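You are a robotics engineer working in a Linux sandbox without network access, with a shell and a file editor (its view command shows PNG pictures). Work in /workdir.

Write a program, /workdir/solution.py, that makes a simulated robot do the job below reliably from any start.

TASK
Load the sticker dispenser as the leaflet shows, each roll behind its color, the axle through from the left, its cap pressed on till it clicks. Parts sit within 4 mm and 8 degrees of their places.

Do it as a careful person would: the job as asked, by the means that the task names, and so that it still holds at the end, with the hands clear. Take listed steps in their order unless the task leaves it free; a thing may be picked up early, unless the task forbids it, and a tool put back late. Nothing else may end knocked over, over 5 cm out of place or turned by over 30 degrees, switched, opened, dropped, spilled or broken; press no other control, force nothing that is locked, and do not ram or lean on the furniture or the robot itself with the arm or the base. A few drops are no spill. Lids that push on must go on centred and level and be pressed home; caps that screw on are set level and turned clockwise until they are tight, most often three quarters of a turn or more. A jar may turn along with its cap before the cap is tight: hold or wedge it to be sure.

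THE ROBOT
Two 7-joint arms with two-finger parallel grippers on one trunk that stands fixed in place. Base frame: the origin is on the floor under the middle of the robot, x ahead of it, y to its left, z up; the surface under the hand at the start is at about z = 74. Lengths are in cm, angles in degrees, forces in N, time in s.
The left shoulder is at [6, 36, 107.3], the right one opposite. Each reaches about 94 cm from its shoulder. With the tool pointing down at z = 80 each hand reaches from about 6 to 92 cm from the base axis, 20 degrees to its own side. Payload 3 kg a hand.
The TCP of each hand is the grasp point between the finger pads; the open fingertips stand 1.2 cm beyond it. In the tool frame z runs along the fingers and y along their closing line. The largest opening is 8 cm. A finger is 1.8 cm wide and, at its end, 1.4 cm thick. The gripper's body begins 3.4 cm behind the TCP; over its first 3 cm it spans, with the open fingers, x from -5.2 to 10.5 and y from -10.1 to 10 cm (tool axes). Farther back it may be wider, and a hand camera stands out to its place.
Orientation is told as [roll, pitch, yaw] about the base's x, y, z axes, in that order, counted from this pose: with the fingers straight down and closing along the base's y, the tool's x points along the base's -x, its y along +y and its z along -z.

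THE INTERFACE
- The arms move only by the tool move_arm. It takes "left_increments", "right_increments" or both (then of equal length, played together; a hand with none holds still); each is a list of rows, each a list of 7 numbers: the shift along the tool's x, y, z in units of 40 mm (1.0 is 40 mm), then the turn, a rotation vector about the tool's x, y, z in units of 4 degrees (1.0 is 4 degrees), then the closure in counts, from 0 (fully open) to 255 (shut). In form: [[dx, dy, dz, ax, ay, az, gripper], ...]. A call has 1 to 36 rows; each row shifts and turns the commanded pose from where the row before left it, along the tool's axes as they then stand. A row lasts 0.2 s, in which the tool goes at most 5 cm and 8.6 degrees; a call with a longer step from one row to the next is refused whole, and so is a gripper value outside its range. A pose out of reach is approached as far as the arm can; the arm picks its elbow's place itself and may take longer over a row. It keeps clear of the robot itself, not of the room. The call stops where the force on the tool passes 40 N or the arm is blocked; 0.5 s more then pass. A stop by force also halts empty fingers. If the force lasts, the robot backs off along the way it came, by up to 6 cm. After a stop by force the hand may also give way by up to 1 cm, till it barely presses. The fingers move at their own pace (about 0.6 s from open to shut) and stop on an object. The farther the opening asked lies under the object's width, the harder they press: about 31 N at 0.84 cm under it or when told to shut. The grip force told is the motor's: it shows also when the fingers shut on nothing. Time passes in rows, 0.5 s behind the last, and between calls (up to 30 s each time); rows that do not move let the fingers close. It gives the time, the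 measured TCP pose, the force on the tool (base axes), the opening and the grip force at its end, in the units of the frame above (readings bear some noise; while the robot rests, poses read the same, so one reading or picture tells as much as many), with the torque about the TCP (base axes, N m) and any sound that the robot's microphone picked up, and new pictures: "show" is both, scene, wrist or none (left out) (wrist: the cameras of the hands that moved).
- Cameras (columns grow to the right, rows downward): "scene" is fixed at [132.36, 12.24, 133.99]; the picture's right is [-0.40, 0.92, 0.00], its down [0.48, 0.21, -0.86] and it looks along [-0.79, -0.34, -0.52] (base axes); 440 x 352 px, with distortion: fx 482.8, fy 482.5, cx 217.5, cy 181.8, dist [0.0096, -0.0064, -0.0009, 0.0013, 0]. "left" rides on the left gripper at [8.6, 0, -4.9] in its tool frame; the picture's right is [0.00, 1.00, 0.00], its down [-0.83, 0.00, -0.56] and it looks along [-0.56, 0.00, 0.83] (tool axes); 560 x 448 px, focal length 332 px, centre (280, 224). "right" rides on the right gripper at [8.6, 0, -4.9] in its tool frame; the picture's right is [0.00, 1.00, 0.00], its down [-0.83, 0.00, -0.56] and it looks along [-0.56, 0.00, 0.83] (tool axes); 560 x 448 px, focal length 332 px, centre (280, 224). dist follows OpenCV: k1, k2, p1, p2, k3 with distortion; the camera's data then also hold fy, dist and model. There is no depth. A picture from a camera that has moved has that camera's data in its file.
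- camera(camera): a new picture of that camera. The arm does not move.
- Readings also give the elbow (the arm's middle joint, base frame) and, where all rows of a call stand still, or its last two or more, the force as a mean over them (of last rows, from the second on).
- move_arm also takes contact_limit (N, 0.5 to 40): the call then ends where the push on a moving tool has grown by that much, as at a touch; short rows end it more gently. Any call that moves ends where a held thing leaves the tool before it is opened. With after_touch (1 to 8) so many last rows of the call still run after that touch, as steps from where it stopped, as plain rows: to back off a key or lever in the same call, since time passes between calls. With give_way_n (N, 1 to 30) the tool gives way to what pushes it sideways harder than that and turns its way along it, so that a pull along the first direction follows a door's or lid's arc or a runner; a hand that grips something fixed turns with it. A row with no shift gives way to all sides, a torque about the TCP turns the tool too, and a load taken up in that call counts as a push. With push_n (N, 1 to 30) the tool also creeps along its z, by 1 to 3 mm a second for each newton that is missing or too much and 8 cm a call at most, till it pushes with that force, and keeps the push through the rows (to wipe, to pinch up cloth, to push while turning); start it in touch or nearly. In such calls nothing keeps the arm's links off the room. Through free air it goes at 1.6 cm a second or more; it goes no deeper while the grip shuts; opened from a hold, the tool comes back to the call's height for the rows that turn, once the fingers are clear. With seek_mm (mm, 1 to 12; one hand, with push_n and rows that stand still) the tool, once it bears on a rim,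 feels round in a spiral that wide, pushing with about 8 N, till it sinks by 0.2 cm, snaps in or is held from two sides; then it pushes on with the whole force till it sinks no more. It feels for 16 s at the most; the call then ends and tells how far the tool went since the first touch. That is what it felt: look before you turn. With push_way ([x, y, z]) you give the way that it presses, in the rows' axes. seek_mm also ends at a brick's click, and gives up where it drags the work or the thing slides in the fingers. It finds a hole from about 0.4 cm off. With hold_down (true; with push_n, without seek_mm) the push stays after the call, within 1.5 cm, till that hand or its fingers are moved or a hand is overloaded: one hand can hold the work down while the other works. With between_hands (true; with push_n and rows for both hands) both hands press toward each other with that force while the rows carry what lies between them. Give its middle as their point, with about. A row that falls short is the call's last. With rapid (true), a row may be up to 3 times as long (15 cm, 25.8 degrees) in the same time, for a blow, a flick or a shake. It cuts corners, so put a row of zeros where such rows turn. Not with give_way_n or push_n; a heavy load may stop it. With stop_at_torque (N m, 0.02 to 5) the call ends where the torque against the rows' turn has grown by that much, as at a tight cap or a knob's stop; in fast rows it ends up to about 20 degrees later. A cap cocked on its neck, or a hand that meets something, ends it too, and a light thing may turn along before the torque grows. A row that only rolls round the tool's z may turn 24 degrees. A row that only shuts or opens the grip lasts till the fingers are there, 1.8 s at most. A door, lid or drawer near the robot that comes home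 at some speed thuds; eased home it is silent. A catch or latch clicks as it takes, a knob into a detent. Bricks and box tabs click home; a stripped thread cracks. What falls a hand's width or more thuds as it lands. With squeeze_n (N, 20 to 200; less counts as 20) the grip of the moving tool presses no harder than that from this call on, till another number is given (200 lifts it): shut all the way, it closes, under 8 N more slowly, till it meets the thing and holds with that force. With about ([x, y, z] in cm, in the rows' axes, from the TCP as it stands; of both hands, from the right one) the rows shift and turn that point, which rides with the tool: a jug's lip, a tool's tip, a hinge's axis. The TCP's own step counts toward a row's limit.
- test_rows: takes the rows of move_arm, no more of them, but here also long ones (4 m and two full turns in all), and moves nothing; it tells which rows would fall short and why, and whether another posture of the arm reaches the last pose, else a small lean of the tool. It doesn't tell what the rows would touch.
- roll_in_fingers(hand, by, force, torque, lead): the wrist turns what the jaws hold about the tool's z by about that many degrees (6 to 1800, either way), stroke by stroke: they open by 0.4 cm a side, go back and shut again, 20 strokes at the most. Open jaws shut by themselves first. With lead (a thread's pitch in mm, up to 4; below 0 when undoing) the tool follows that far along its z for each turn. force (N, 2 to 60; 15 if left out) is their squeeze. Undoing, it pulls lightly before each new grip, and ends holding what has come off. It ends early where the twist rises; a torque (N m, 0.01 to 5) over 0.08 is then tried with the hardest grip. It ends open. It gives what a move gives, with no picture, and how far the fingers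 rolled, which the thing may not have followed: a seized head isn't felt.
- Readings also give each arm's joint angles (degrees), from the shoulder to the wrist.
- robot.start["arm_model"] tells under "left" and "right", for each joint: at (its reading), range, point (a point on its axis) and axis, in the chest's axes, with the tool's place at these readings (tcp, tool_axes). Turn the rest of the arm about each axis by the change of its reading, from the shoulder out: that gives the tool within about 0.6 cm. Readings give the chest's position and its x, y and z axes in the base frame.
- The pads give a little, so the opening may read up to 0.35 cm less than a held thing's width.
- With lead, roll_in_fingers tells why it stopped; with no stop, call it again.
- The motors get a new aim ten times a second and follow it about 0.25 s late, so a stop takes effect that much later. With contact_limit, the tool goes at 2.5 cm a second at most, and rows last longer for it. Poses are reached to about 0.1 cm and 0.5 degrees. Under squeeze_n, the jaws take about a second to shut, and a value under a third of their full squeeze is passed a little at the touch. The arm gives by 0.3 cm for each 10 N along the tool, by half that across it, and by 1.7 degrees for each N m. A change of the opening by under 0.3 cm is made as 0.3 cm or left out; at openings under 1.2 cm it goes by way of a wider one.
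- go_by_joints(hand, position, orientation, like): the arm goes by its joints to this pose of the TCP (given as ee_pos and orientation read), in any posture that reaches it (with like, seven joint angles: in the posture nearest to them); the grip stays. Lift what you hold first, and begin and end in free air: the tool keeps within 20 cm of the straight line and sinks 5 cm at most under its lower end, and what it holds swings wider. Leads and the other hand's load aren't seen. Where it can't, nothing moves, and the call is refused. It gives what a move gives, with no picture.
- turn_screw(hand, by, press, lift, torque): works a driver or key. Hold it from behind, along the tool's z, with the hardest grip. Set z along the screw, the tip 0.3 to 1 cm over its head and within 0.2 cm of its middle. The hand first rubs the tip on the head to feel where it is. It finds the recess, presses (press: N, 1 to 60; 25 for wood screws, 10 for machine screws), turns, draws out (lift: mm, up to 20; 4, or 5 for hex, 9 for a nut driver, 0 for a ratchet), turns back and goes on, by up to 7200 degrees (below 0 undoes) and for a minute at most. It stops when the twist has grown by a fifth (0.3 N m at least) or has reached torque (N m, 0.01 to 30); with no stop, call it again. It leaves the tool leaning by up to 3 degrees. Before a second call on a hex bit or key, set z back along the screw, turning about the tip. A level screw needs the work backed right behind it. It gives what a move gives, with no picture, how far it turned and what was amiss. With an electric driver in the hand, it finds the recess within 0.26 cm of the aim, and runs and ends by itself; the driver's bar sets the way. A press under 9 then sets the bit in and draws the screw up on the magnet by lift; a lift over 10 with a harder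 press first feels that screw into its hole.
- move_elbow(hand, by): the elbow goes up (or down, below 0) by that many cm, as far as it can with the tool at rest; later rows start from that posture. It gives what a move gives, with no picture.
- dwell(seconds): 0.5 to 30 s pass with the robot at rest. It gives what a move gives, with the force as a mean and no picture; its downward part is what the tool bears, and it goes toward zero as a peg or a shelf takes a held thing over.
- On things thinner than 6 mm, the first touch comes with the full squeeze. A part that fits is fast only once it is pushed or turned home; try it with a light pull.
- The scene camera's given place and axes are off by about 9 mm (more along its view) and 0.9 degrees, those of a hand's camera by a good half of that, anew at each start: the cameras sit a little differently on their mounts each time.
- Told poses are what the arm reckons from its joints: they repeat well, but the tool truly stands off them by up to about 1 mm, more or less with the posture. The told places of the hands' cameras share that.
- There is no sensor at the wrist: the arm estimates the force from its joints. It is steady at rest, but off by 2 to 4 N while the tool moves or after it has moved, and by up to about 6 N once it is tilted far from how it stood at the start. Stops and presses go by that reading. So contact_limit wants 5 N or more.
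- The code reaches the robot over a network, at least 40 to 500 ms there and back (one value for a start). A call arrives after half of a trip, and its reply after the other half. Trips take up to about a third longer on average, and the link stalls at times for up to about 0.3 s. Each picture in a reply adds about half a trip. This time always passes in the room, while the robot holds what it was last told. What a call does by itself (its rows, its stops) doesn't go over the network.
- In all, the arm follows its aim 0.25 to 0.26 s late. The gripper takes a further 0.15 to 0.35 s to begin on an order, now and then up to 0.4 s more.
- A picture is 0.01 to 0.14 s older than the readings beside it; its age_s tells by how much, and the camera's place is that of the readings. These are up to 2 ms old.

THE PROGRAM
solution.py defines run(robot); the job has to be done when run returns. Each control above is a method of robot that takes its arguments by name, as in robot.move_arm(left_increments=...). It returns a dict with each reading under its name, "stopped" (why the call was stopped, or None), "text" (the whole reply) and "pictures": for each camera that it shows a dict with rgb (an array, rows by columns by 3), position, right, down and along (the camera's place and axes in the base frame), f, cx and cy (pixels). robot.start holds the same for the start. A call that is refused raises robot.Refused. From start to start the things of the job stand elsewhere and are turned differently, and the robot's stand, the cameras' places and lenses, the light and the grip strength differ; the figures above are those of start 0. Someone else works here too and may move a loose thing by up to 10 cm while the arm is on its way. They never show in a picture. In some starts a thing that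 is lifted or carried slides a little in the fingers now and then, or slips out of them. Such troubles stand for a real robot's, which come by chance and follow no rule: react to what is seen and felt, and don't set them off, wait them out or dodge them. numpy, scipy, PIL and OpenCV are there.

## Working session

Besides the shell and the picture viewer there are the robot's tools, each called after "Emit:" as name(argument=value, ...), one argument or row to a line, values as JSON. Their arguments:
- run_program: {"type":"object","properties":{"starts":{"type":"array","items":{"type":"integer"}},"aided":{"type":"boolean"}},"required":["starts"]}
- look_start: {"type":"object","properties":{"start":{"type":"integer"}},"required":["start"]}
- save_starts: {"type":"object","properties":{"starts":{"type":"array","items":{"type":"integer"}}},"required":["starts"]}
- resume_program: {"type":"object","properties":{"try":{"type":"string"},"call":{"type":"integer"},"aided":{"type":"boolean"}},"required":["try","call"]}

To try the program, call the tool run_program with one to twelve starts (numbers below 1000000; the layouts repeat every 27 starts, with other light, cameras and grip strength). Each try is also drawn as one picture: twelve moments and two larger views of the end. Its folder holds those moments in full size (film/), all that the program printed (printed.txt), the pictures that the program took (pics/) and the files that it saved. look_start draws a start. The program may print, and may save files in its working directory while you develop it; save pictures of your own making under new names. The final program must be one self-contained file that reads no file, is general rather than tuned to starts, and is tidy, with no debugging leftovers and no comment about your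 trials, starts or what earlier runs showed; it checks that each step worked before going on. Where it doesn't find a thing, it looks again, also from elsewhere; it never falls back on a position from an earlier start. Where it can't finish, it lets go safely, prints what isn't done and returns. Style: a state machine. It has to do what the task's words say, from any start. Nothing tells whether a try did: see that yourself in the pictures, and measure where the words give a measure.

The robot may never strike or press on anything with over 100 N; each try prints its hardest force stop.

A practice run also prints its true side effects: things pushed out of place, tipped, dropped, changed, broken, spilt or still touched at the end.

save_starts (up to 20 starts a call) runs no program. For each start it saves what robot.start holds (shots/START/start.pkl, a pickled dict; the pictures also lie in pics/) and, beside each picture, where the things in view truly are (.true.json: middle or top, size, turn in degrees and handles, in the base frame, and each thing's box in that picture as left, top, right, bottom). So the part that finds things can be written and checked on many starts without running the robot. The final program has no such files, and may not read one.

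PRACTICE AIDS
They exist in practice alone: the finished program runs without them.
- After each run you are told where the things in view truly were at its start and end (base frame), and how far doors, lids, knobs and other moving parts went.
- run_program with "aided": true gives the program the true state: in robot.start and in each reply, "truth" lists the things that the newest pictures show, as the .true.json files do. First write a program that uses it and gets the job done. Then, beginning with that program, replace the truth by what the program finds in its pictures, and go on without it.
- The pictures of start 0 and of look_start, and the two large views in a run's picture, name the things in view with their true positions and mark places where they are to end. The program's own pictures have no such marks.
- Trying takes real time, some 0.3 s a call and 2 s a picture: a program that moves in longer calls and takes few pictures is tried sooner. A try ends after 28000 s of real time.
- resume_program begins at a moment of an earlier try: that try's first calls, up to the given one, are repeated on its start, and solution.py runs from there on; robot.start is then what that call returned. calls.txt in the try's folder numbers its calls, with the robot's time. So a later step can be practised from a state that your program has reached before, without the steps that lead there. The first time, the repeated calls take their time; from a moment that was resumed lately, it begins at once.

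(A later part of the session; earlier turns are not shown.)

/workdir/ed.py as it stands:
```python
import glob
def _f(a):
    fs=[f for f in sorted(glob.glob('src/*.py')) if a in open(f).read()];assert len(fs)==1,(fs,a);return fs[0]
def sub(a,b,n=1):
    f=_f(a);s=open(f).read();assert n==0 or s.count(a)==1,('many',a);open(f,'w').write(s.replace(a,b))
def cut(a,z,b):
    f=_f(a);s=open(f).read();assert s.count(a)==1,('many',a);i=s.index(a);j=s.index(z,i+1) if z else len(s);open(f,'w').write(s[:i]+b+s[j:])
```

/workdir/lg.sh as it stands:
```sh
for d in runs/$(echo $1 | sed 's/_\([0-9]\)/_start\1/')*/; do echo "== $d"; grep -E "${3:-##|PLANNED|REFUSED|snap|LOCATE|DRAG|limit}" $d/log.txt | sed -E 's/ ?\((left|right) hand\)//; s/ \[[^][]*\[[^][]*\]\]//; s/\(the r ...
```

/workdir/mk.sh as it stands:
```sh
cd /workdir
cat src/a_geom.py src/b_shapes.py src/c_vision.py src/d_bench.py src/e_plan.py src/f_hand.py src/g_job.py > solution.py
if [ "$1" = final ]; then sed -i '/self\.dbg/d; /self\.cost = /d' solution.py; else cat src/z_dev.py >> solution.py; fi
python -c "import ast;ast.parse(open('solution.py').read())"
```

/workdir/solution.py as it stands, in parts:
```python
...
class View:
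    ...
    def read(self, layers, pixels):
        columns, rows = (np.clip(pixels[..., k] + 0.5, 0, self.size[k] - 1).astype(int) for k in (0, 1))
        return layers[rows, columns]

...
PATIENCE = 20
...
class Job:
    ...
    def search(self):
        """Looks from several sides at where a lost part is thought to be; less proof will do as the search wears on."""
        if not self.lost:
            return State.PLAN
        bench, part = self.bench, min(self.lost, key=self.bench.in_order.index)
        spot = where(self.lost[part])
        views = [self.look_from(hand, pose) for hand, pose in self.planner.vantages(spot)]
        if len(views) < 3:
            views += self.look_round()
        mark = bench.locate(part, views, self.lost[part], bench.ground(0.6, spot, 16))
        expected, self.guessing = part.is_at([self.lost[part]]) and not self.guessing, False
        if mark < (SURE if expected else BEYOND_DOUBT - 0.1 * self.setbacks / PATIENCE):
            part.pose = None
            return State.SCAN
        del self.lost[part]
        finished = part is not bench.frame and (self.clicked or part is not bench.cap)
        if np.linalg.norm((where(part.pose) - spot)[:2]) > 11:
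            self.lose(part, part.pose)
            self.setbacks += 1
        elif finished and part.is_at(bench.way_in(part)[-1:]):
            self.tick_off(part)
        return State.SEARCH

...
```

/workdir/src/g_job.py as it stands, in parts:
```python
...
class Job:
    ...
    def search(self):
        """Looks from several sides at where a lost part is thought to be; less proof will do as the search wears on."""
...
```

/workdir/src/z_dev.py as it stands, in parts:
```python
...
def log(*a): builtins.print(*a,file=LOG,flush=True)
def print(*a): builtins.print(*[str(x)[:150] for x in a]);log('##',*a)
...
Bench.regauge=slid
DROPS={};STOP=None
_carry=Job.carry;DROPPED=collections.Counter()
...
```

```bash
cd /workdir && cat > t81.py <<'E'
import re,sys,glob,collections,numpy as np
np.set_printoptions(suppress=True,precision=2)
E=collections.defaultdict(list);T=collections.Counter();N=collections.Counter();F=collections.defaultdict(float)
for f in glob.glob('runs/%s_*/log.txt'%sys.argv[1]):
    for l in open(f):
        if re.match(r'[A-Z_]+$',l.strip()): st=l.strip();N[st]+=1
        m=re.match(r'PLANNED (.*?) (left|right) (turn)?',l)
        if m: part=m[1].split()[-1]+(m[3] or '');h=m[2][0]
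        m=re.match(r'(TRACK|HELD) \d+ (\w+) (.*?) +(\d\.\d\d) .*?err \[(.*?)\] yaw (\S+)',l)
        if m:
            e=[*map(float,m[5].split()),float(m[6]),float(m[4])]
            if max(map(abs,e[:3]))<.7: E[m[1],m[2],m[3].split()[-1]].append(e)
        if 'TOUCH' in l: T[st,part]+=1
        m=re.search(r' F (\[.*?\])',l)
        if m: F[st]=max(F[st],np.linalg.norm(eval(m[1])))
for k in sorted(E):
    e=np.array(E[k]);print(*k,len(e),'rms',np.sqrt((e[:,:4]**2).mean(0)),'max',abs(e[:,:4]).max(0),'mz %.2f'%e[:,2].mean(),'mark %.2f %.2f'%(e[:,4].min(),e[:,4].mean()))
print(dict(T));print({k:round(v) for k,v in F.items()})
E
python t81.py 056; sh lg.sh 056 130 "##|LOCATE" | grep -v loaded; grep -B12 -A3 "frame is not in the fingers" runs/056_start653/log.txt | cut -c1-130
```

```text
HELD carr axle 8 rms [0.07 0.1  0.03 1.42] max [0.11 0.15 0.06 3.  ] mz -0.01 mark 0.00 0.00
HELD carr bar 8 rms [0.06 0.04 0.04 0.33] max [0.11 0.07 0.08 0.8 ] mz -0.01 mark 0.00 0.34
HELD carr cap 8 rms [0.07 0.06 0.05 5.22] max [ 0.1   0.09  0.08 10.4 ] mz 0.02 mark 0.00 0.00
HELD carr plate 16 rms [0.07 0.04 0.06 0.39] max [0.16 0.07 0.14 0.8 ] mz -0.02 mark 0.33 0.36
HELD carr roll 24 rms [ 0.05  0.05  0.07 21.66] max [ 0.1   0.13  0.2  41.7 ] mz -0.05 mark 0.36 0.42
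HELD inse bar 8 rms [0.07 0.04 0.04 0.19] max [0.11 0.1  0.06 0.4 ] mz -0.00 mark 0.00 0.33
TRACK appr axle 8 rms [0.04 0.14 0.02 1.14] max [0.06 0.33 0.02 2.5 ] mz -0.02 mark 0.50 0.60
TRACK appr bar 9 rms [0.07 0.04 0.   0.4 ] max [0.15 0.07 0.   0.7 ] mz 0.00 mark 0.37 0.49
TRACK appr cap 18 rms [ 0.06  0.05  0.06 17.54] max [ 0.16  0.1   0.18 38.8 ] mz -0.02 mark 0.34 0.45
TRACK appr frame 10 rms [0.06 0.06 0.   0.37] max [0.14 0.1  0.   0.6 ] mz 0.00 mark 0.42 0.54
TRACK appr plate 16 rms [0.06 0.05 0.   0.35] max [0.11 0.14 0.   0.6 ] mz 0.00 mark 0.40 0.51
TRACK appr roll 24 rms [ 0.05  0.05  0.   34.55] max [ 0.14  0.1   0.   35.6 ] mz 0.00 mark 0.36 0.49
TRACK carr frame 64 rms [0.07 0.05 0.01 0.21] max [0.23 0.12 0.01 0.5 ] mz -0.01 mark 0.37 0.47
TRACK veri axle 16 rms [0.15 0.06 0.04 0.18] max [0.38 0.09 0.09 0.5 ] mz 0.03 mark 0.33 0.44
TRACK veri bar 14 rms [0.15 0.06 0.34 0.25] max [0.26 0.09 0.6  0.5 ] mz 0.17 mark 0.40 0.46
TRACK veri cap 25 rms [0.11 0.05 0.15 3.31] max [0.19 0.13 0.23 8.5 ] mz 0.11 mark 0.29 0.41
TRACK veri frame 71 rms [0.06 0.05 0.01 0.2 ] max [0.17 0.14 0.01 0.5 ] mz -0.01 mark 0.38 0.48
TRACK veri plate 30 rms [0.18 0.07 0.34 0.29] max [0.4  0.16 0.63 0.7 ] mz 0.24 mark 0.42 0.51
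TRACK veri roll 38 rms [0.23 0.05 0.23 0.19] max [0.44 0.14 0.54 0.4 ] mz 0.16 mark 0.16 0.39
{('THREAD', 'axle'): 9, ('INSERT', 'plate'): 1, ('DRAG', 'bar'): 1, ('INSERT', 'frame'): 2}
{'SURVEY': 4, 'APPROACH': 4, 'GRASP': 16, 'CARRY': 15, 'INSERT': 16, 'RELEASE': 11, 'VERIFY': 6, 'BACK_UP': 5, 'THREAD': 7, 'RECOVER': 2, 'SEARCH': 3, 'PRESS': 24, 'STAND_CLEAR': 5, 'DRAG': 10}
== runs/056_start217/
== runs/056_start647/
## CARRY: stopped: the held thing left the tool
LOCATE 47 guide bar 4 0.48 err [ 0.05 -0.03 -0. ] yaw -0.0 tilt 0.0/0 [53.23 1.75 74.7 ]
LOCATE 48 guide bar 4 0.62 err [0.01 0.04 0. ] yaw -0.4 tilt 0.0/0 [54.04 -3.18 74.7 ]
== runs/056_start650/
== runs/056_start653/
## INSERT: the frame is not in the fingers
LOCATE 1 frame 4 0.78 err [0. 0.01 0. ] yaw 0.3 tilt 0.0/0 [44.39 1.11 74. ]
== runs/056_start654/
## CARRY: stopped: the held thing left the tool
LOCATE 1 frame 4 0.70 err [ 0. -0. 0.] yaw 0.2 tilt 0.0/0 [ 63.3 -24.4 74. ]
## APPROACH: the frame is not where it should be
LOCATE 3 frame 4 0.66 err [ 0.1 -0.01 0. ] yaw -0.4 tilt 0.0/0 [ 57.29 -26.56 74. ]
## GRASP: stopped in row 2: the held thing left the tool
LOCATE 5 frame 4 0.71 err [ 0.04 -0.05 0. ] yaw 0.5 tilt 0.0/0 [ 57.56 -27.02 74. ]
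== runs/056_start655/
== runs/056_start656/
== runs/056_start657/
## GRASP: stopped in row 6: the held thing left the tool
LOCATE 41 cap 4 0.60 err [-0. -0.09 -0.11] yaw -38.9 tilt -90.0/180 [ 56.18 -22.82 75. ]
  31 mo r 72.2 [63.41, -21.9, 85.95] F [0.3, 0.0, 0.3] g 5.69   
  32 mo r 76.6 [63.37, -21.9, 76.99] F [0.2, 0.7, -0.4] g 5.69   
  33 mo r 78.5 [63.37, -21.89, 76.99] F [-0.1, 0.4, -0.5] g 5.03   
  34 mo r 80.5 [63.34, -21.96, 85.97] F [0.0, -0.9, -13.4] g 5.03   
  35 mo r 81.9 [63.35, -21.97, 89.0] F [0.9, 0.6, -12.9] g 5.03   
CARRY
  36 go r 86.8 [43.56, 1.16, 87.97] F [0.0, -0.2, -12.4] g 5.03 [45, 14, 0, 132, 0, 34, -130]  
INSERT
  38 mo r 89.0 [43.56, 1.13, 87.95] F [0.0, -0.4, -12.5] g 5.03   
  39 mo r 90.0 [43.64, 1.12, 88.05] F [-0.8, -0.2, -12.5] g 5.03   
  40 mo r 91.0 [43.64, 1.1, 88.01] F [-0.7, -0.3, -12.6] g 5.03   
  41 mo r 96.0 [43.65, 1.15, 82.05] F [-1.3, 0.7, 1.1] g 2.83  row 21 (right hand): TOUCH, as far along as the tool got 
## Setback in INSERT: the frame is not in the fingers
RECOVER
  42 mo r 97.0 [43.65, 1.13, 82.0] F [-1.3, 0.7, 0.9] g 0.0   
  43 mo r 97.9 [43.65, 1.13, 82.0] F [-1.2, 0.7, 0.9] g 0.0   
```

```bash
cd /workdir && for n in plate roll axle cap bar; do cat runs/056_*/log.txt | grep -B1 "^PLAN$" | grep "veri.*$n " | sed -E 's/.* ([0-9]\.[0-9][0-9]) moved.*/\1/' | sort -n | head -4 | tr '\n' ' '; echo $n; done; sed -i "s/^DROPS={};STOP=None/DROPS={'cap':0.6,'guide bar':0.4,'axle':0.6,'yellow roll':0.3,'right plate':0.3};STOP=None/" src/z_dev.py; sh mk.sh
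```

```text
0.51 0.51 0.52 0.52 plate
0.22 0.24 0.29 0.30 roll
0.42 0.42 0.44 0.45 axle
0.30 0.30 0.31 0.32 cap
0.44 0.45 0.46 0.48 bar
```

Emit:
run_program(
  starts=[658,659,660,661,662,663,664,665],
  aided=true,
)

```text
start 658: the program ran to its end; ended at 1123 s after 683 calls; force stops 0; side effects: sticker axle on the floor; picture: runs/057_start658/film.png
truly, at the start (base frame, cm): dispenser frame middle [65.1, -11.0, 77.0], turned 101.0 degrees; green sticker roll middle [33.6, -11.3, 77.7], turned -30.0 degrees; yellow sticker roll middle [45.6, -10.2, 77.7], turned -30.0 degrees; red sticker roll middle [39.6, -10.7, 77.7], turned -29.0 degrees; spacer plate middle [78.0, 0.8, 78.3], turned -175.0 degrees; spacer plate middle [73.5, 0.4, 78.3], turned -175.0 degrees; dispenser axle middle [60.7, -0.2, 76.3], turned -85.0 degrees; guide bar middle [46.2, 9.4, 74.7], turned -40.0 degrees; axle cap middle [39.0, 1.3, 75.0], turned 88.0 degrees; leaflet middle [62.8, -33.1, 87.3], turned -173.0 degrees; cherry lip balm middle [102.4, 16.8, 80.6], turned -175.0 degrees
truly, at the end (base frame, cm): dispenser frame middle [59.3, -12.3, 77.0], turned -15.0 degrees; green sticker roll middle [55.8, -9.9, 78.3], turned -105.0 degrees; yellow sticker roll middle [59.9, -11.0, 78.3], turned -105.0 degrees; red sticker roll middle [63.7, -12.0, 78.4], turned 75.0 degrees; spacer plate middle [61.6, -11.4, 78.9], turned -15.0 degrees; spacer plate middle [57.8, -10.4, 78.9], turned 165.0 degrees; dispenser axle middle [61.7, 35.5, 0.8], turned -1.0 degrees; guide bar middle [46.2, 9.4, 74.7], turned -40.0 degrees; axle cap middle [39.0, 1.3, 75.0], turned 88.0 degrees
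Setback in GRASP: stopped in row 6 (left hand): the held thing left the tool; the commanded pose is now the measured one
Setback in GRASP: stopped in row 5 (left hand): the held thing left the tool; the commanded pose is now the measured one
Setback in VERIFY: the red roll is not to be seen in its place
Setback in CARRY: dropped
Not in place: axle, cap, guide bar

start 659: the program ran to its end; ended at 874 s after 542 calls; force stops 0; side effects: none; picture: runs/057_start659/film.png
truly, at the start (base frame, cm): dispenser frame middle [70.8, -18.8, 77.0], turned 4.0 degrees; green sticker roll middle [41.7, -13.0, 77.7], turned -34.0 degrees; yellow sticker roll middle [53.7, -12.7, 77.7], turned -34.0 degrees; red sticker roll middle [47.7, -12.9, 77.7], turned -33.0 degrees; spacer plate middle [86.7, -4.0, 78.3], turned -179.0 degrees; spacer plate middle [82.2, -4.1, 78.3], turned -179.0 degrees; dispenser axle middle [69.4, -3.8, 76.3], turned -89.0 degrees; guide bar middle [43.6, -1.7, 74.7], turned -176.0 degrees; axle cap middle [63.9, 4.9, 75.0], turned 70.0 degrees; leaflet middle [65.5, -38.8, 87.3], turned 179.0 degrees
truly, at the end (base frame, cm): dispenser frame middle [67.5, -16.3, 77.0], turned -50.0 degrees; green sticker roll middle [66.0, -12.2, 78.3], turned 40.0 degrees; yellow sticker roll middle [68.5, -15.3, 78.3], turned 40.0 degrees; red sticker roll middle [71.3, -18.6, 78.4], turned -140.0 degrees; spacer plate middle [67.3, -13.8, 78.9], turned -50.0 degrees; spacer plate middle [69.9, -16.9, 78.9], turned 130.0 degrees; dispenser axle middle [68.5, -15.3, 78.3], turned -140.0 degrees; guide bar middle [64.9, -18.4, 77.3], turned 130.0 degrees; axle cap middle [73.2, -20.9, 78.3], turned 40.0 degrees
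Setback in CARRY: stopped (right hand): the held thing left the tool; the commanded pose is now the measured one
Setback in CARRY: dropped
Setback in CARRY: dropped
The dispenser is loaded.

start 660: the program ran to its end; ended at 913 s after 467 calls; force stops 0; side effects: none; picture: runs/057_start660/film.png
truly, at the start (base frame, cm): dispenser frame middle [78.5, -20.3, 77.0], turned -13.0 degrees; green sticker roll middle [37.6, -16.7, 77.7], turned -32.0 degrees; yellow sticker roll middle [49.6, -16.1, 77.7], turned -32.0 degrees; red sticker roll middle [43.6, -16.4, 77.7], turned -31.0 degrees; spacer plate middle [82.3, -6.4, 78.3], turned -177.0 degrees; spacer plate middle [77.9, -6.6, 78.3], turned -177.0 degrees; dispenser axle middle [65.0, -6.7, 76.3], turned -87.0 degrees; guide bar middle [56.7, 3.2, 74.7], turned 72.0 degrees; axle cap middle [58.8, -17.5, 75.0], turned -151.0 degrees; leaflet middle [64.8, -41.0, 87.3], turned -177.0 degrees
truly, at the end (base frame, cm): dispenser frame middle [45.5, -1.7, 77.0], turned -90.0 degrees; green sticker roll middle [46.9, 2.3, 78.4], turned 0.0 degrees; yellow sticker roll middle [46.9, -1.6, 78.3], turned -180.0 degrees; red sticker roll middle [46.9, -5.7, 78.3], turned -180.0 degrees; spacer plate middle [46.9, -3.6, 78.9], turned -90.0 degrees; spacer plate middle [46.9, 0.4, 78.9], turned -90.0 degrees; dispenser axle middle [46.9, -1.5, 78.3], turned 0.0 degrees; guide bar middle [42.1, -1.6, 77.3], turned 91.0 degrees; axle cap middle [46.9, -8.8, 78.3], turned -180.0 degrees
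Setback in CARRY: dropped
Setback in CARRY: dropped
Setback in CARRY: dropped
Setback in CARRY: dropped
The dispenser is loaded.

start 661: the program ran to its end; ended at 1200 s after 732 calls; force stops 0; side effects: sticker cap on the floor; picture: runs/057_start661/film.png
truly, at the start (base frame, cm): dispenser frame middle [59.0, -15.1, 77.0], turned -2.0 degrees; green sticker roll middle [28.9, -13.5, 77.7], turned -33.0 degrees; yellow sticker roll middle [40.9, -13.1, 77.7], turned -33.0 degrees; red sticker roll middle [34.9, -13.3, 77.7], turned -32.0 degrees; spacer plate middle [73.8, -3.9, 78.3], turned -178.0 degrees; spacer plate middle [69.4, -4.0, 78.3], turned -178.0 degrees; dispenser axle middle [56.5, -3.9, 76.3], turned -88.0 degrees; guide bar middle [69.6, 6.2, 74.7], turned -160.0 degrees; axle cap middle [49.2, 6.2, 75.0], turned -59.0 degrees; leaflet middle [62.3, -38.5, 87.3], turned -178.0 degrees
truly, at the end (base frame, cm): dispenser frame middle [58.4, -18.7, 77.0], turned -15.0 degrees; green sticker roll middle [55.0, -16.3, 78.3], turned -105.0 degrees; yellow sticker roll middle [58.7, -17.3, 78.4], turned -105.0 degrees; red sticker roll middle [62.6, -18.4, 78.4], turned 75.0 degrees; spacer plate middle [60.7, -17.9, 78.9], turned -15.0 degrees; spacer plate middle [56.8, -16.8, 78.9], turned -15.0 degrees; dispenser axle middle [58.5, -17.3, 78.3], turned 75.0 degrees; guide bar middle [69.6, 6.2, 74.7], turned -160.0 degrees
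Setback in CARRY: dropped
Setback in CARRY: dropped
Setback in GRASP: the axle is not in the fingers
Setback in CARRY: dropped
Not in place: cap, guide bar

start 662: the program ran to its end; ended at 947 s after 582 calls; force stops 0; side effects: none; picture: runs/057_start662/film.png
truly, at the start (base frame, cm): dispenser frame middle [61.1, -22.1, 77.0], turned 15.0 degrees; green sticker roll middle [31.2, -15.6, 77.7], turned -36.0 degrees; yellow sticker roll middle [43.2, -15.9, 77.7], turned -36.0 degrees; red sticker roll middle [37.2, -15.8, 77.7], turned -35.0 degrees; spacer plate middle [76.6, -8.6, 78.3], turned 179.0 degrees; spacer plate middle [72.1, -8.5, 78.3], turned 179.0 degrees; dispenser axle middle [59.4, -7.6, 76.3], turned -91.0 degrees; guide bar middle [35.0, -6.1, 74.7], turned -32.0 degrees; axle cap middle [44.0, -2.4, 75.0], turned 106.0 degrees; leaflet middle [55.8, -41.7, 87.3], turned 177.0 degrees
truly, at the end (base frame, cm): dispenser frame middle [56.7, -20.9, 77.0], turned -25.0 degrees; green sticker roll middle [53.6, -17.9, 78.4], turned 65.0 degrees; yellow sticker roll middle [57.2, -19.6, 78.3], turned 64.0 degrees; red sticker roll middle [60.9, -21.4, 78.3], turned -115.0 degrees; spacer plate middle [59.1, -20.5, 78.9], turned 155.0 degrees; spacer plate middle [55.5, -18.8, 78.9], turned -25.0 degrees; dispenser axle middle [57.2, -19.6, 78.3], turned 65.0 degrees; guide bar middle [55.3, -24.0, 77.3], turned -26.0 degrees; axle cap middle [63.7, -22.7, 78.3], turned -115.0 degrees
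Setback in CARRY: stopped (right hand): the held thing left the tool; the commanded pose is now the measured one
Setback in VERIFY: the right plate is not where it should be
Setback in CARRY: dropped
Setback in GRASP: the axle is not in the fingers
Setback in CARRY: dropped
Setback in GRASP: stopped in row 6 (left hand): the held thing left the tool; the commanded pose is now the measured one
The dispenser is loaded.

start 663: the program ran to its end; ended at 727 s after 443 calls; force stops 0; side effects: none; picture: runs/057_start663/film.png
truly, at the start (base frame, cm): dispenser frame middle [58.9, -23.1, 77.0], turned -109.0 degrees; green sticker roll middle [28.8, -16.5, 77.7], turned -38.0 degrees; yellow sticker roll middle [40.8, -17.2, 77.7], turned -38.0 degrees; red sticker roll middle [34.8, -16.9, 77.7], turned -37.0 degrees; spacer plate middle [74.4, -11.0, 78.3], turned 177.0 degrees; spacer plate middle [69.9, -10.7, 78.3], turned 177.0 degrees; dispenser axle middle [57.2, -9.5, 76.3], turned -93.0 degrees; guide bar middle [46.3, -5.7, 74.7], turned -88.0 degrees; axle cap middle [52.5, -3.2, 75.0], turned 57.0 degrees; leaflet middle [52.4, -44.2, 87.3], turned 178.0 degrees
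truly, at the end (base frame, cm): dispenser frame middle [53.6, -23.8, 77.0], turned -26.0 degrees; green sticker roll middle [50.5, -20.8, 78.3], turned 64.0 degrees; yellow sticker roll middle [54.1, -22.5, 78.3], turned 64.0 degrees; red sticker roll middle [57.8, -24.3, 78.4], turned -116.0 degrees; spacer plate middle [56.0, -23.4, 78.9], turned 154.0 degrees; spacer plate middle [52.4, -21.6, 78.9], turned -26.0 degrees; dispenser axle middle [54.0, -22.5, 78.3], turned -116.0 degrees; guide bar middle [52.1, -26.8, 77.3], turned 155.0 degrees; axle cap middle [60.6, -25.6, 78.3], turned 64.0 degrees
Setback in GRASP: the red roll is not in the fingers
Setback in CARRY: dropped
Setback in CARRY: dropped
Setback in CARRY: dropped
The dispenser is loaded.

start 664: the program ran to its end; ended at 781 s after 402 calls; force stops 0; side effects: none; picture: runs/057_start664/film.png
truly, at the start (base frame, cm): dispenser frame middle [63.6, -17.9, 77.0], turned -65.0 degrees; green sticker roll middle [32.6, -16.2, 77.7], turned -31.0 degrees; yellow sticker roll middle [44.6, -15.5, 77.7], turned -31.0 degrees; red sticker roll middle [38.6, -15.9, 77.7], turned -30.0 degrees; spacer plate middle [77.3, -5.4, 78.3], turned -176.0 degrees; spacer plate middle [72.8, -5.7, 78.3], turned -176.0 degrees; dispenser axle middle [60.0, -5.9, 76.3], turned -86.0 degrees; guide bar middle [61.5, 4.7, 74.7], turned -85.0 degrees; axle cap middle [51.2, 2.7, 75.0], turned 109.0 degrees; leaflet middle [61.2, -41.0, 87.3], turned -179.0 degrees
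truly, at the end (base frame, cm): dispenser frame middle [58.2, -20.1, 77.0], turned -15.0 degrees; green sticker roll middle [54.8, -17.8, 78.3], turned -105.0 degrees; yellow sticker roll middle [58.5, -18.7, 78.4], turned 75.0 degrees; red sticker roll middle [62.4, -19.8, 78.3], turned -105.0 degrees; spacer plate middle [60.5, -19.3, 78.9], turned 165.0 degrees; spacer plate middle [56.6, -18.3, 78.9], turned 165.0 degrees; dispenser axle middle [58.4, -18.7, 78.3], turned 75.0 degrees; guide bar middle [57.3, -23.4, 77.3], turned 165.0 degrees; axle cap middle [65.4, -20.6, 78.3], turned -105.0 degrees
Setback in GRASP: stopped in row 5 (left hand): the held thing left the tool; the commanded pose is now the measured one
Setback in CARRY: dropped
The dispenser is loaded.

start 665: the program ran to its end; ended at 857 s after 508 calls; force stops 0; side effects: none; picture: runs/057_start665/film.png
truly, at the start (base frame, cm): dispenser frame middle [78.8, -5.8, 77.0], turned 43.0 degrees; green sticker roll middle [52.5, -20.6, 77.7], turned 3.0 degrees; yellow sticker roll middle [61.9, -13.2, 77.7], turned 3.0 degrees; red sticker roll middle [57.2, -16.9, 77.7], turned 4.0 degrees; spacer plate middle [83.1, 13.6, 78.3], turned -142.0 degrees; spacer plate middle [79.6, 10.8, 78.3], turned -142.0 degrees; dispenser axle middle [69.2, 3.4, 76.3], turned -52.0 degrees; guide bar middle [54.7, 6.2, 74.7], turned -164.0 degrees; axle cap middle [55.2, -2.7, 75.0], turned 22.0 degrees; leaflet middle [86.2, -24.7, 87.3], turned -138.0 degrees
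truly, at the end (base frame, cm): dispenser frame middle [46.1, -7.4, 77.0], turned -65.0 degrees; green sticker roll middle [45.7, -3.1, 78.4], turned -155.0 degrees; yellow sticker roll middle [47.5, -6.9, 78.4], turned -155.0 degrees; red sticker roll middle [49.1, -10.3, 78.3], turned 25.0 degrees; spacer plate middle [48.3, -8.6, 78.9], turned -65.0 degrees; spacer plate middle [46.6, -5.0, 78.9], turned 115.0 degrees; dispenser axle middle [47.4, -6.7, 78.3], turned 25.0 degrees; guide bar middle [43.1, -8.8, 77.3], turned 115.0 degrees; axle cap middle [50.4, -13.3, 78.3], turned 25.0 degrees
Setback in CARRY: dropped
Setback in GRASP: stopped in row 4 (left hand): the held thing left the tool; the commanded pose is now the measured one
Setback in CARRY: dropped
Setback in CARRY: dropped
Setback in CARRY: dropped
Setback in CARRY: dropped
The dispenser is loaded.
```

```bash
cd /workdir && sh lg.sh 057 100 "##|LOCATE" | grep -v "loaded\|CARRY: dropped" | sed 's/runs.057_start//; s/stopped.*held thing/slip/' | awk '{printf "%s | ", $0} /^==/{print ""}' | sed 's/LOCATE [0-9]* //g; s/ yaw [-0-9.]* tilt [-0-9./]*//g' | cut -c1-1500; grep -B4 -A1 "red roll is not to be seen" runs/057_start658/log.txt | cut -c1-170;  grep -B12 "red roll is not in the f" runs/057_start663/log.txt | cut -c1-170
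```

```text
== 658/ | 
## GRASP: slip left the tool | frame 4 0.61 err [0.06 0.06 0. ] [ 65.23 -10.85 74. ] | ## GRASP: slip left the tool | red roll 4 0.48 err [-0.03 -0.02 -0.04] [ 39.57 -10.66 77.7 ] | ## VERIFY: the red roll is not to be seen in its place | red roll 4 0.51 err [-0.11 0.02 0.06] [ 63.61 -11.95 78.46] | ## DROP axle 0.21 [66.42 -1.06 87.7 ] | axle 4 0.18 err [ 10.57 -45.27 77.83] [ 59.87 -10.86 78.69] | axle 6 0.29 err [ 55.24 -61.81 -1.7 ] [45.47 8.59 77.52] | axle 4 0.13 err [ 2.5 -45.71 77.31] [ 59.35 -10.82 77.75] | axle 6 0.30 err [-66.25 16.43 70.96] [ 84.9 -25.16 74.8 ] | axle 8 0.11 err [ 8.6 -45.57 77.44] [ 59.44 -10.76 78.27] | axle 6 0.20 err [ -0.07 -30.3 75.25] [47.4 8.05 75.78] | axle 4 0.24 err [-81.87 -8.37 45.05] [58.81 -7.47 84.15] | axle 6 0.34 err [ 9.26 98.66 -0.49] [ 96.23 -14.3 79.21] | axle 8 0.10 err [-37.36 -45.42 75.48] [ 80.11 -20.35 76.28] | axle 6 0.29 err [ -2.11 -94.96 36.36] [ 47.59 -25.51 80.94] | axle 4 0.33 err [ 31.11 -87.85 -8.33] [62.78 -8.63 83.31] | axle 6 0.28 err [-59.01 -36.8 50.11] [92.41 14.61 78.05] | axle 3 0.11 err [-79.09 5.78 36.35] [77.37 -1.73 78.12] | axle 6 0.21 err [-23.61 -54.51 76.66] [ 48.99 -25.26 75.31] | axle 4 0.23 err [-17.53 -54.59 77.7 ] [ 48.91 -26.07 74.09] | axle 6 0.26 err [-24.36 -55.14 75.88] [ 49.06 -25.41 75.11] | axle 4 0.17 err [ 10.62 -44.88 77.03] [ 59.63 -10.33 77.97] | axle 6 0.36 err [-65.38 14.18 73.13] [ 84.84 -25.73 75.23] | axle 8 0.25 err [-27.67 -38.53 -85.97] [ 69.14 -23.61 78.85] | axle 6 0.2
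## CARRY: slip left the tool | left plate 4 0.50 err [ 0.04 0.2 -0.04] [79.45 -9.37 77.7 ] | right plate 4 0.48 err [ 0.06 0.2 -0.05] [74.95 8.86 77.7 ] | right plate 4 0.80 err [ 0. -0.03 -0.06] [74.94 12.83 74.2 ] | right plate 4 0.78 err [-0. 0.04 0.03] [71.97 6.04 74.2 ] | ## DROP axle 0 [76.41 -0.59 84.37] | axle 4 0.61 err [ 0.01 -0.01 0.02] [68.89 -0.97 74.8 ] | ## DROP cap 0 [63.87 4.96 84.34] | cap 4 0.75 err [-0. -0.03 0.07] [63.63 5.44 75. ] | == 660/ | 
## DROP yellow roll 0.15 [ 49.4 -13.99 89.74] | yellow roll 4 0.69 err [ 0.05 -0.02 -0.01] [55.2 -9.73 75.25] | ## DROP axle 0 [72.03 -6.29 83.8 ] | axle 4 0.63 err [ 0.03 -0.03 0.05] [64.17 -6.85 76.28] | ## DROP cap 0 [ 58.77 -17.46 83.9 ] | cap 4 0.74 err [-0. 0.03 0.02] [ 58.81 -17.43 75. ] | ## DROP cap 0.24 [ 60.8 -17.73 86. ] | cap 4 0.66 err [-0. -0.06 0. ] [ 55.32 -29.76 75. ] | cap 4 0.69 err [ 0. -0.03 0.04] [ 55.33 -29.73 75. ] | == 661/ | 
## DROP yellow roll 0 [ 40.88 -13.03 83.44] | yellow roll 4 0.56 err [-0.05 -0.01 -0. ] [ 41.15 -13.1 77.81] | ## DROP axle 0.12 [62.88 -4.79 87.92] | axle 4 0.66 err [-0. 0. -0.01] [54.51 -6. 76.39] | ## GRASP: the axle is not in the fingers | axle 4 0.43 err [0. 0.01 0.09] [ 50.46 -15.48 74.88] | axle 4 0.67 err [-0. -0.02 -0. ] [ 47.02 -18.91 74.8 ] | axle 4 0.78 err [-0.03 -0.03 -0. ] [ 35.87 -24.03 74.8 ] | ## DROP cap 0.08 [48.67 5.78 87.13] | cap 4 0.20 err [-16.22 11.71 76.91] [ 66.17 -19.3 78.53] | cap 6 0.21 err [-19.44 12.32 75.72] [ 64.58 -19.41 78.36] | cap 4 0.18 err [-1.96 13.7 73.9 ] [ 50.18 -16.85 75. ] | cap 6 0.17 err [-9.6 14.48 76.7 ] [ 64.76 -18.48 78.01] | cap 4 0.19 err [ 7.4 -11.34 77.69] [ 65.53 -18.4 78.16] | cap 6 0.11 err [ 2.05 -9.46 74.84] [ 63.91 -13.54 75.62] | cap 4 0.14 err [ 8.12 -11.5 74.16] [ 50.76 -14.02 75.76] | cap 6 0.24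 err [-34.37 16.24 74. ] [22.81 13.58 75.1 ] | cap 3 0.18 err [29.38 74.37 21.59] [26.28 13.95 76.08] | cap 6 0.29 err [-75.19 8.94 -6.62] [ 51.87 -15.53 76.15] | cap 4 0.24 err [-75.88 7.61 2.95] [ 51.96 -15.44 76.49] | cap 6 0.30 err [-75.5 -3.24 -14.56] [ 52.25 -15.35 77.17] | cap 4 0.27 err [ 74. 0.78 -20.04] [ 52.35 -15.41 76.87] | cap 6 0.34 err [ 73.76 4.29 -20.46] [ 52.19 -15.52 76.84] | cap 4 0.27 err [ 73.09 -5.22 -22.28] [ 52.37 -15.46 76.78] | cap 6 0.40 err [ 74.61 10.57 -12.64] [ 52.3 -15.47 76.6 ] | cap 4 0.26 err [ 72.34 -8.23 -23.59] [ 52.34 -15.53 76.71] | cap 6 0.32 err [ 73.54 11.03 -18.67] [ 52.28 
## CARRY: slip left the tool | right plate 4 0.78 err [-0. 0.03 0.05] [ 65.37 -13.15 74.2 ] | right plate 4 0.74 err [-0. -0.08 0.05] [53.95 2.92 74.2 ] | ## VERIFY: the right plate is not where it should be | right plate 4 0.81 err [-0. -0.04 0.01] [53.96 7.31 74.2 ] | ## DROP axle 0.28 [ 62.94 -10.66 88.15] | axle 4 0.40 err [-0.04 -0.04 0.04] [ 59.16 -11.95 81.56] | ## GRASP: the axle is not in the fingers | axle 4 0.63 err [-0.08 -0.04 -0.02] [ 58.99 -16.06 79.41] | axle 4 0.74 err [-0.1 0.03 -0. ] [59.2 3.03 74.8 ] | ## DROP cap 0 [44.08 -2.35 85.1 ] | cap 4 0.69 err [-0. 0.04 0.02] [43.96 -2.33 75. ] | ## GRASP: slip left the tool | cap 4 0.69 err [-0.05 0.08 0. ] [50.86 -2.59 75.1 ] | == 663/ | 
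## GRASP: the red roll is not in the fingers | red roll 4 0.63 err [ 0.03 -0.09 0. ] [ 34.78 -16.81 77.7 ] | ## DROP axle 0 [64.23 -9.78 84.23] | axle 4 0.66 err [-0.06 -0.04 0.06] [57.56 -9.54 76.3 ] | ## DROP cap 0 [52.7 -3.16 84.54] | cap 4 0.75 err [-0. 0.09 0.02] [52.46 -3.02 75. ] | ## DROP cap 0.14 [50.35 -3.75 86.08] | cap 4 0.67 err [-0.11 -0.05 0.05] [58.19 -5.51 75.14] | cap 4 0.71 err [-0.04 0.08 0. ] [ 74.96 -23.32 75.1 ] | == 664/ | 
## GRASP: slip left the tool | green roll 4 0.53 err [-0.03 0.02 -0.01] [ 32.83 -16.18 77.81] | ## DROP axle 0 [67. -5.45 83.89] | axle 4 0.64 err [-0.01 -0.02 -0.01] [63.21 -5.91 76.61] | axle 4 0.63 err [0.02 0.03 0. ] [38.58 -2.43 74.8 ] | == 665/ | 
## DROP right plate 0.15 [79.67 8.07 92.52] | right plate 4 0.56 err [-0. -0.04 0. ] [78.53 7.27 77.7 ] | ## GRASP: slip left the tool | right plate 4 0.61 err [-0. 0.05 0. ] [78.56 7.23 77.7 ] | ## DROP axle 0 [74.71 7.68 84.36] | axle 4 0.62 err [-0.03 0.02 0.13] [68.51 3.84 75.85] | ## DROP cap 0 [55.3 -2.66 86.25] | cap 4 0.73 err [-0. -0.04 0.03] [54.75 -2.98 75. ] | ## DROP cap 0.1 [57.42 -2.3 86.73] | cap 4 0.58 err [0.02 0.08 0.02] [69.23 13.74 75.04] | cap 4 0.63 err [-0. 0. -0.06] [69.19 13.7 75.04] | ## DROP guide bar 0 [54.79 6.22 84.33] | guide bar 4 0.63 err [-0.06 -0. 0.07] [54.77 6.33 74.7 ] | 
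  212 mo l 371.4 [63.63, -11.94, 88.41] F [1.3, -0.2, 0.2] g 8.0   
TRACK 33 veri frame  0.41 moved [-0.03  0.02 -0.  ] [ 0.   0.  -0.1] err [-0.    0.1  -0.01] yaw -0.0 tilt -0.0/0 
TRACK 34 veri red roll  0.15 moved [ 0.  0. -0.] [-0. -0.  0.] err [-0.1   0.05 -0.06] yaw 0.0 tilt -0.0/90 
TRACK 35 veri red roll  0.20 moved [-0.1  -0.    0.02] [ 0.   0.  -0.1] err [-0.2   0.05 -0.04] yaw -0.0 tilt -0.0/90 
## Setback in VERIFY: the red roll is not to be seen in its place
RECOVER
PLAN
PLANNED red roll left  1 [ 34.85 -16.79  78.35] -> [ 53.24 -23.49  73.99] -25 0s
APPROACH
  140 go l 239.3 [34.79, -16.79, 87.32] F [-1.0, -0.6, -0.9] g 8.0 [63, 25, -1, 116, 1, 39, 58]  
TRACK 26 appr red roll  0.46 moved [-0.04 -0.09 -0.  ] [-0.   0.   0.3] err [ 0.    0.03 -0.  ] yaw 34.0 tilt -0.0/90 
GRASP
  143 mo l 241.4 [34.81, -16.81, 87.31] F [-0.6, 0.0, -0.3] g 8.0   
  144 mo l 242.4 [34.83, -16.88, 87.35] F [-1.0, -0.2, -1.5] g 7.2   
  145 mo l 246.6 [34.78, -16.9, 78.39] F [-0.4, 0.0, 1.0] g 7.2   
  146 mo l 248.3 [34.78, -16.89, 78.39] F [-0.8, 0.0, 0.4] g 5.55   
  147 mo l 250.1 [34.79, -16.88, 87.34] F [-1.8, 1.5, -0.5] g 5.55   
  148 mo l 251.1 [34.78, -16.9, 90.34] F [-1.7, -0.4, -1.0] g 4.77   thud
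## Setback in GRASP: the red roll is not in the fingers
```

```bash
cd /workdir && sed -i "s/^DROPS=.*/DROPS={};STOP=None/" src/z_dev.py && cat > q.py <<'E'
from ed import *
sub("BEYOND_DOUBT - 0.1 * self.setbacks / PATIENCE","BEYOND_DOUBT - 0.06 * self.setbacks / PATIENCE")
E
python q.py; sh mk.sh final; awk 'length>120' solution.py; grep -n "dbg\|\.cost =" solution.py; cp solution.py old/solution_058.py; cp -r src old/src_058; python - <<'E'
import ast,collections,re
s=open('/workdir/solution.py').read();t=ast.parse(s)
words=collections.Counter(re.findall(r'\w+',s))
names=[n.name for n in ast.walk(t) if isinstance(n,(ast.FunctionDef,ast.ClassDef))]+[x.id for n in t.body if isinstance(n,ast.Assign) for x in ast.walk(n.targets[0]) if isinstance(x,ast.Name)]
print([n for n in names if words[n]<2 and words[n.upper()]<1])
E
cat chk.py
```

```text
['__add__', '__getitem__']
import re,sys,numpy as np
txt=open(sys.argv[1]).read()
for l in txt.strip().split('\n'):
    n,l=l.split(':',1)
    it=[(a.strip(),np.array(eval(b)),float(c)) for a,b,c in re.findall(r'([a-z ]+) middle (\[.*?\]), turned (\S+)',l)]
    f,y=it[0][1],np.radians(it[0][2]);R=np.array([[np.cos(y),np.sin(y),0],[-np.sin(y),np.cos(y),0],[0,0,1]])
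    W={'green':(-4.04,1.4,4.35),'yellow':(0,1.4,4.35),'red':(4.04,1.4,4.35),'dispenser':(-.22,1.4,4.35),'guide':(0,-3.42,3.3),'axle':(7.2,1.4,4.35)}
    out=[]
    for a,p,t in it[1:]:
        q=R@(p-f)+[0,0,3];k=a.split()[0];w=W.get(k,(np.sign(q[0])*2.017,1.4,4.9))
        out.append('%s %.2f/%d'%(a.split()[-1] if k in('dispenser','axle','guide','spacer') else k,np.linalg.norm(q-w),(t-it[0][2]+45)%90-45))
    print(n,' '.join(out))
```

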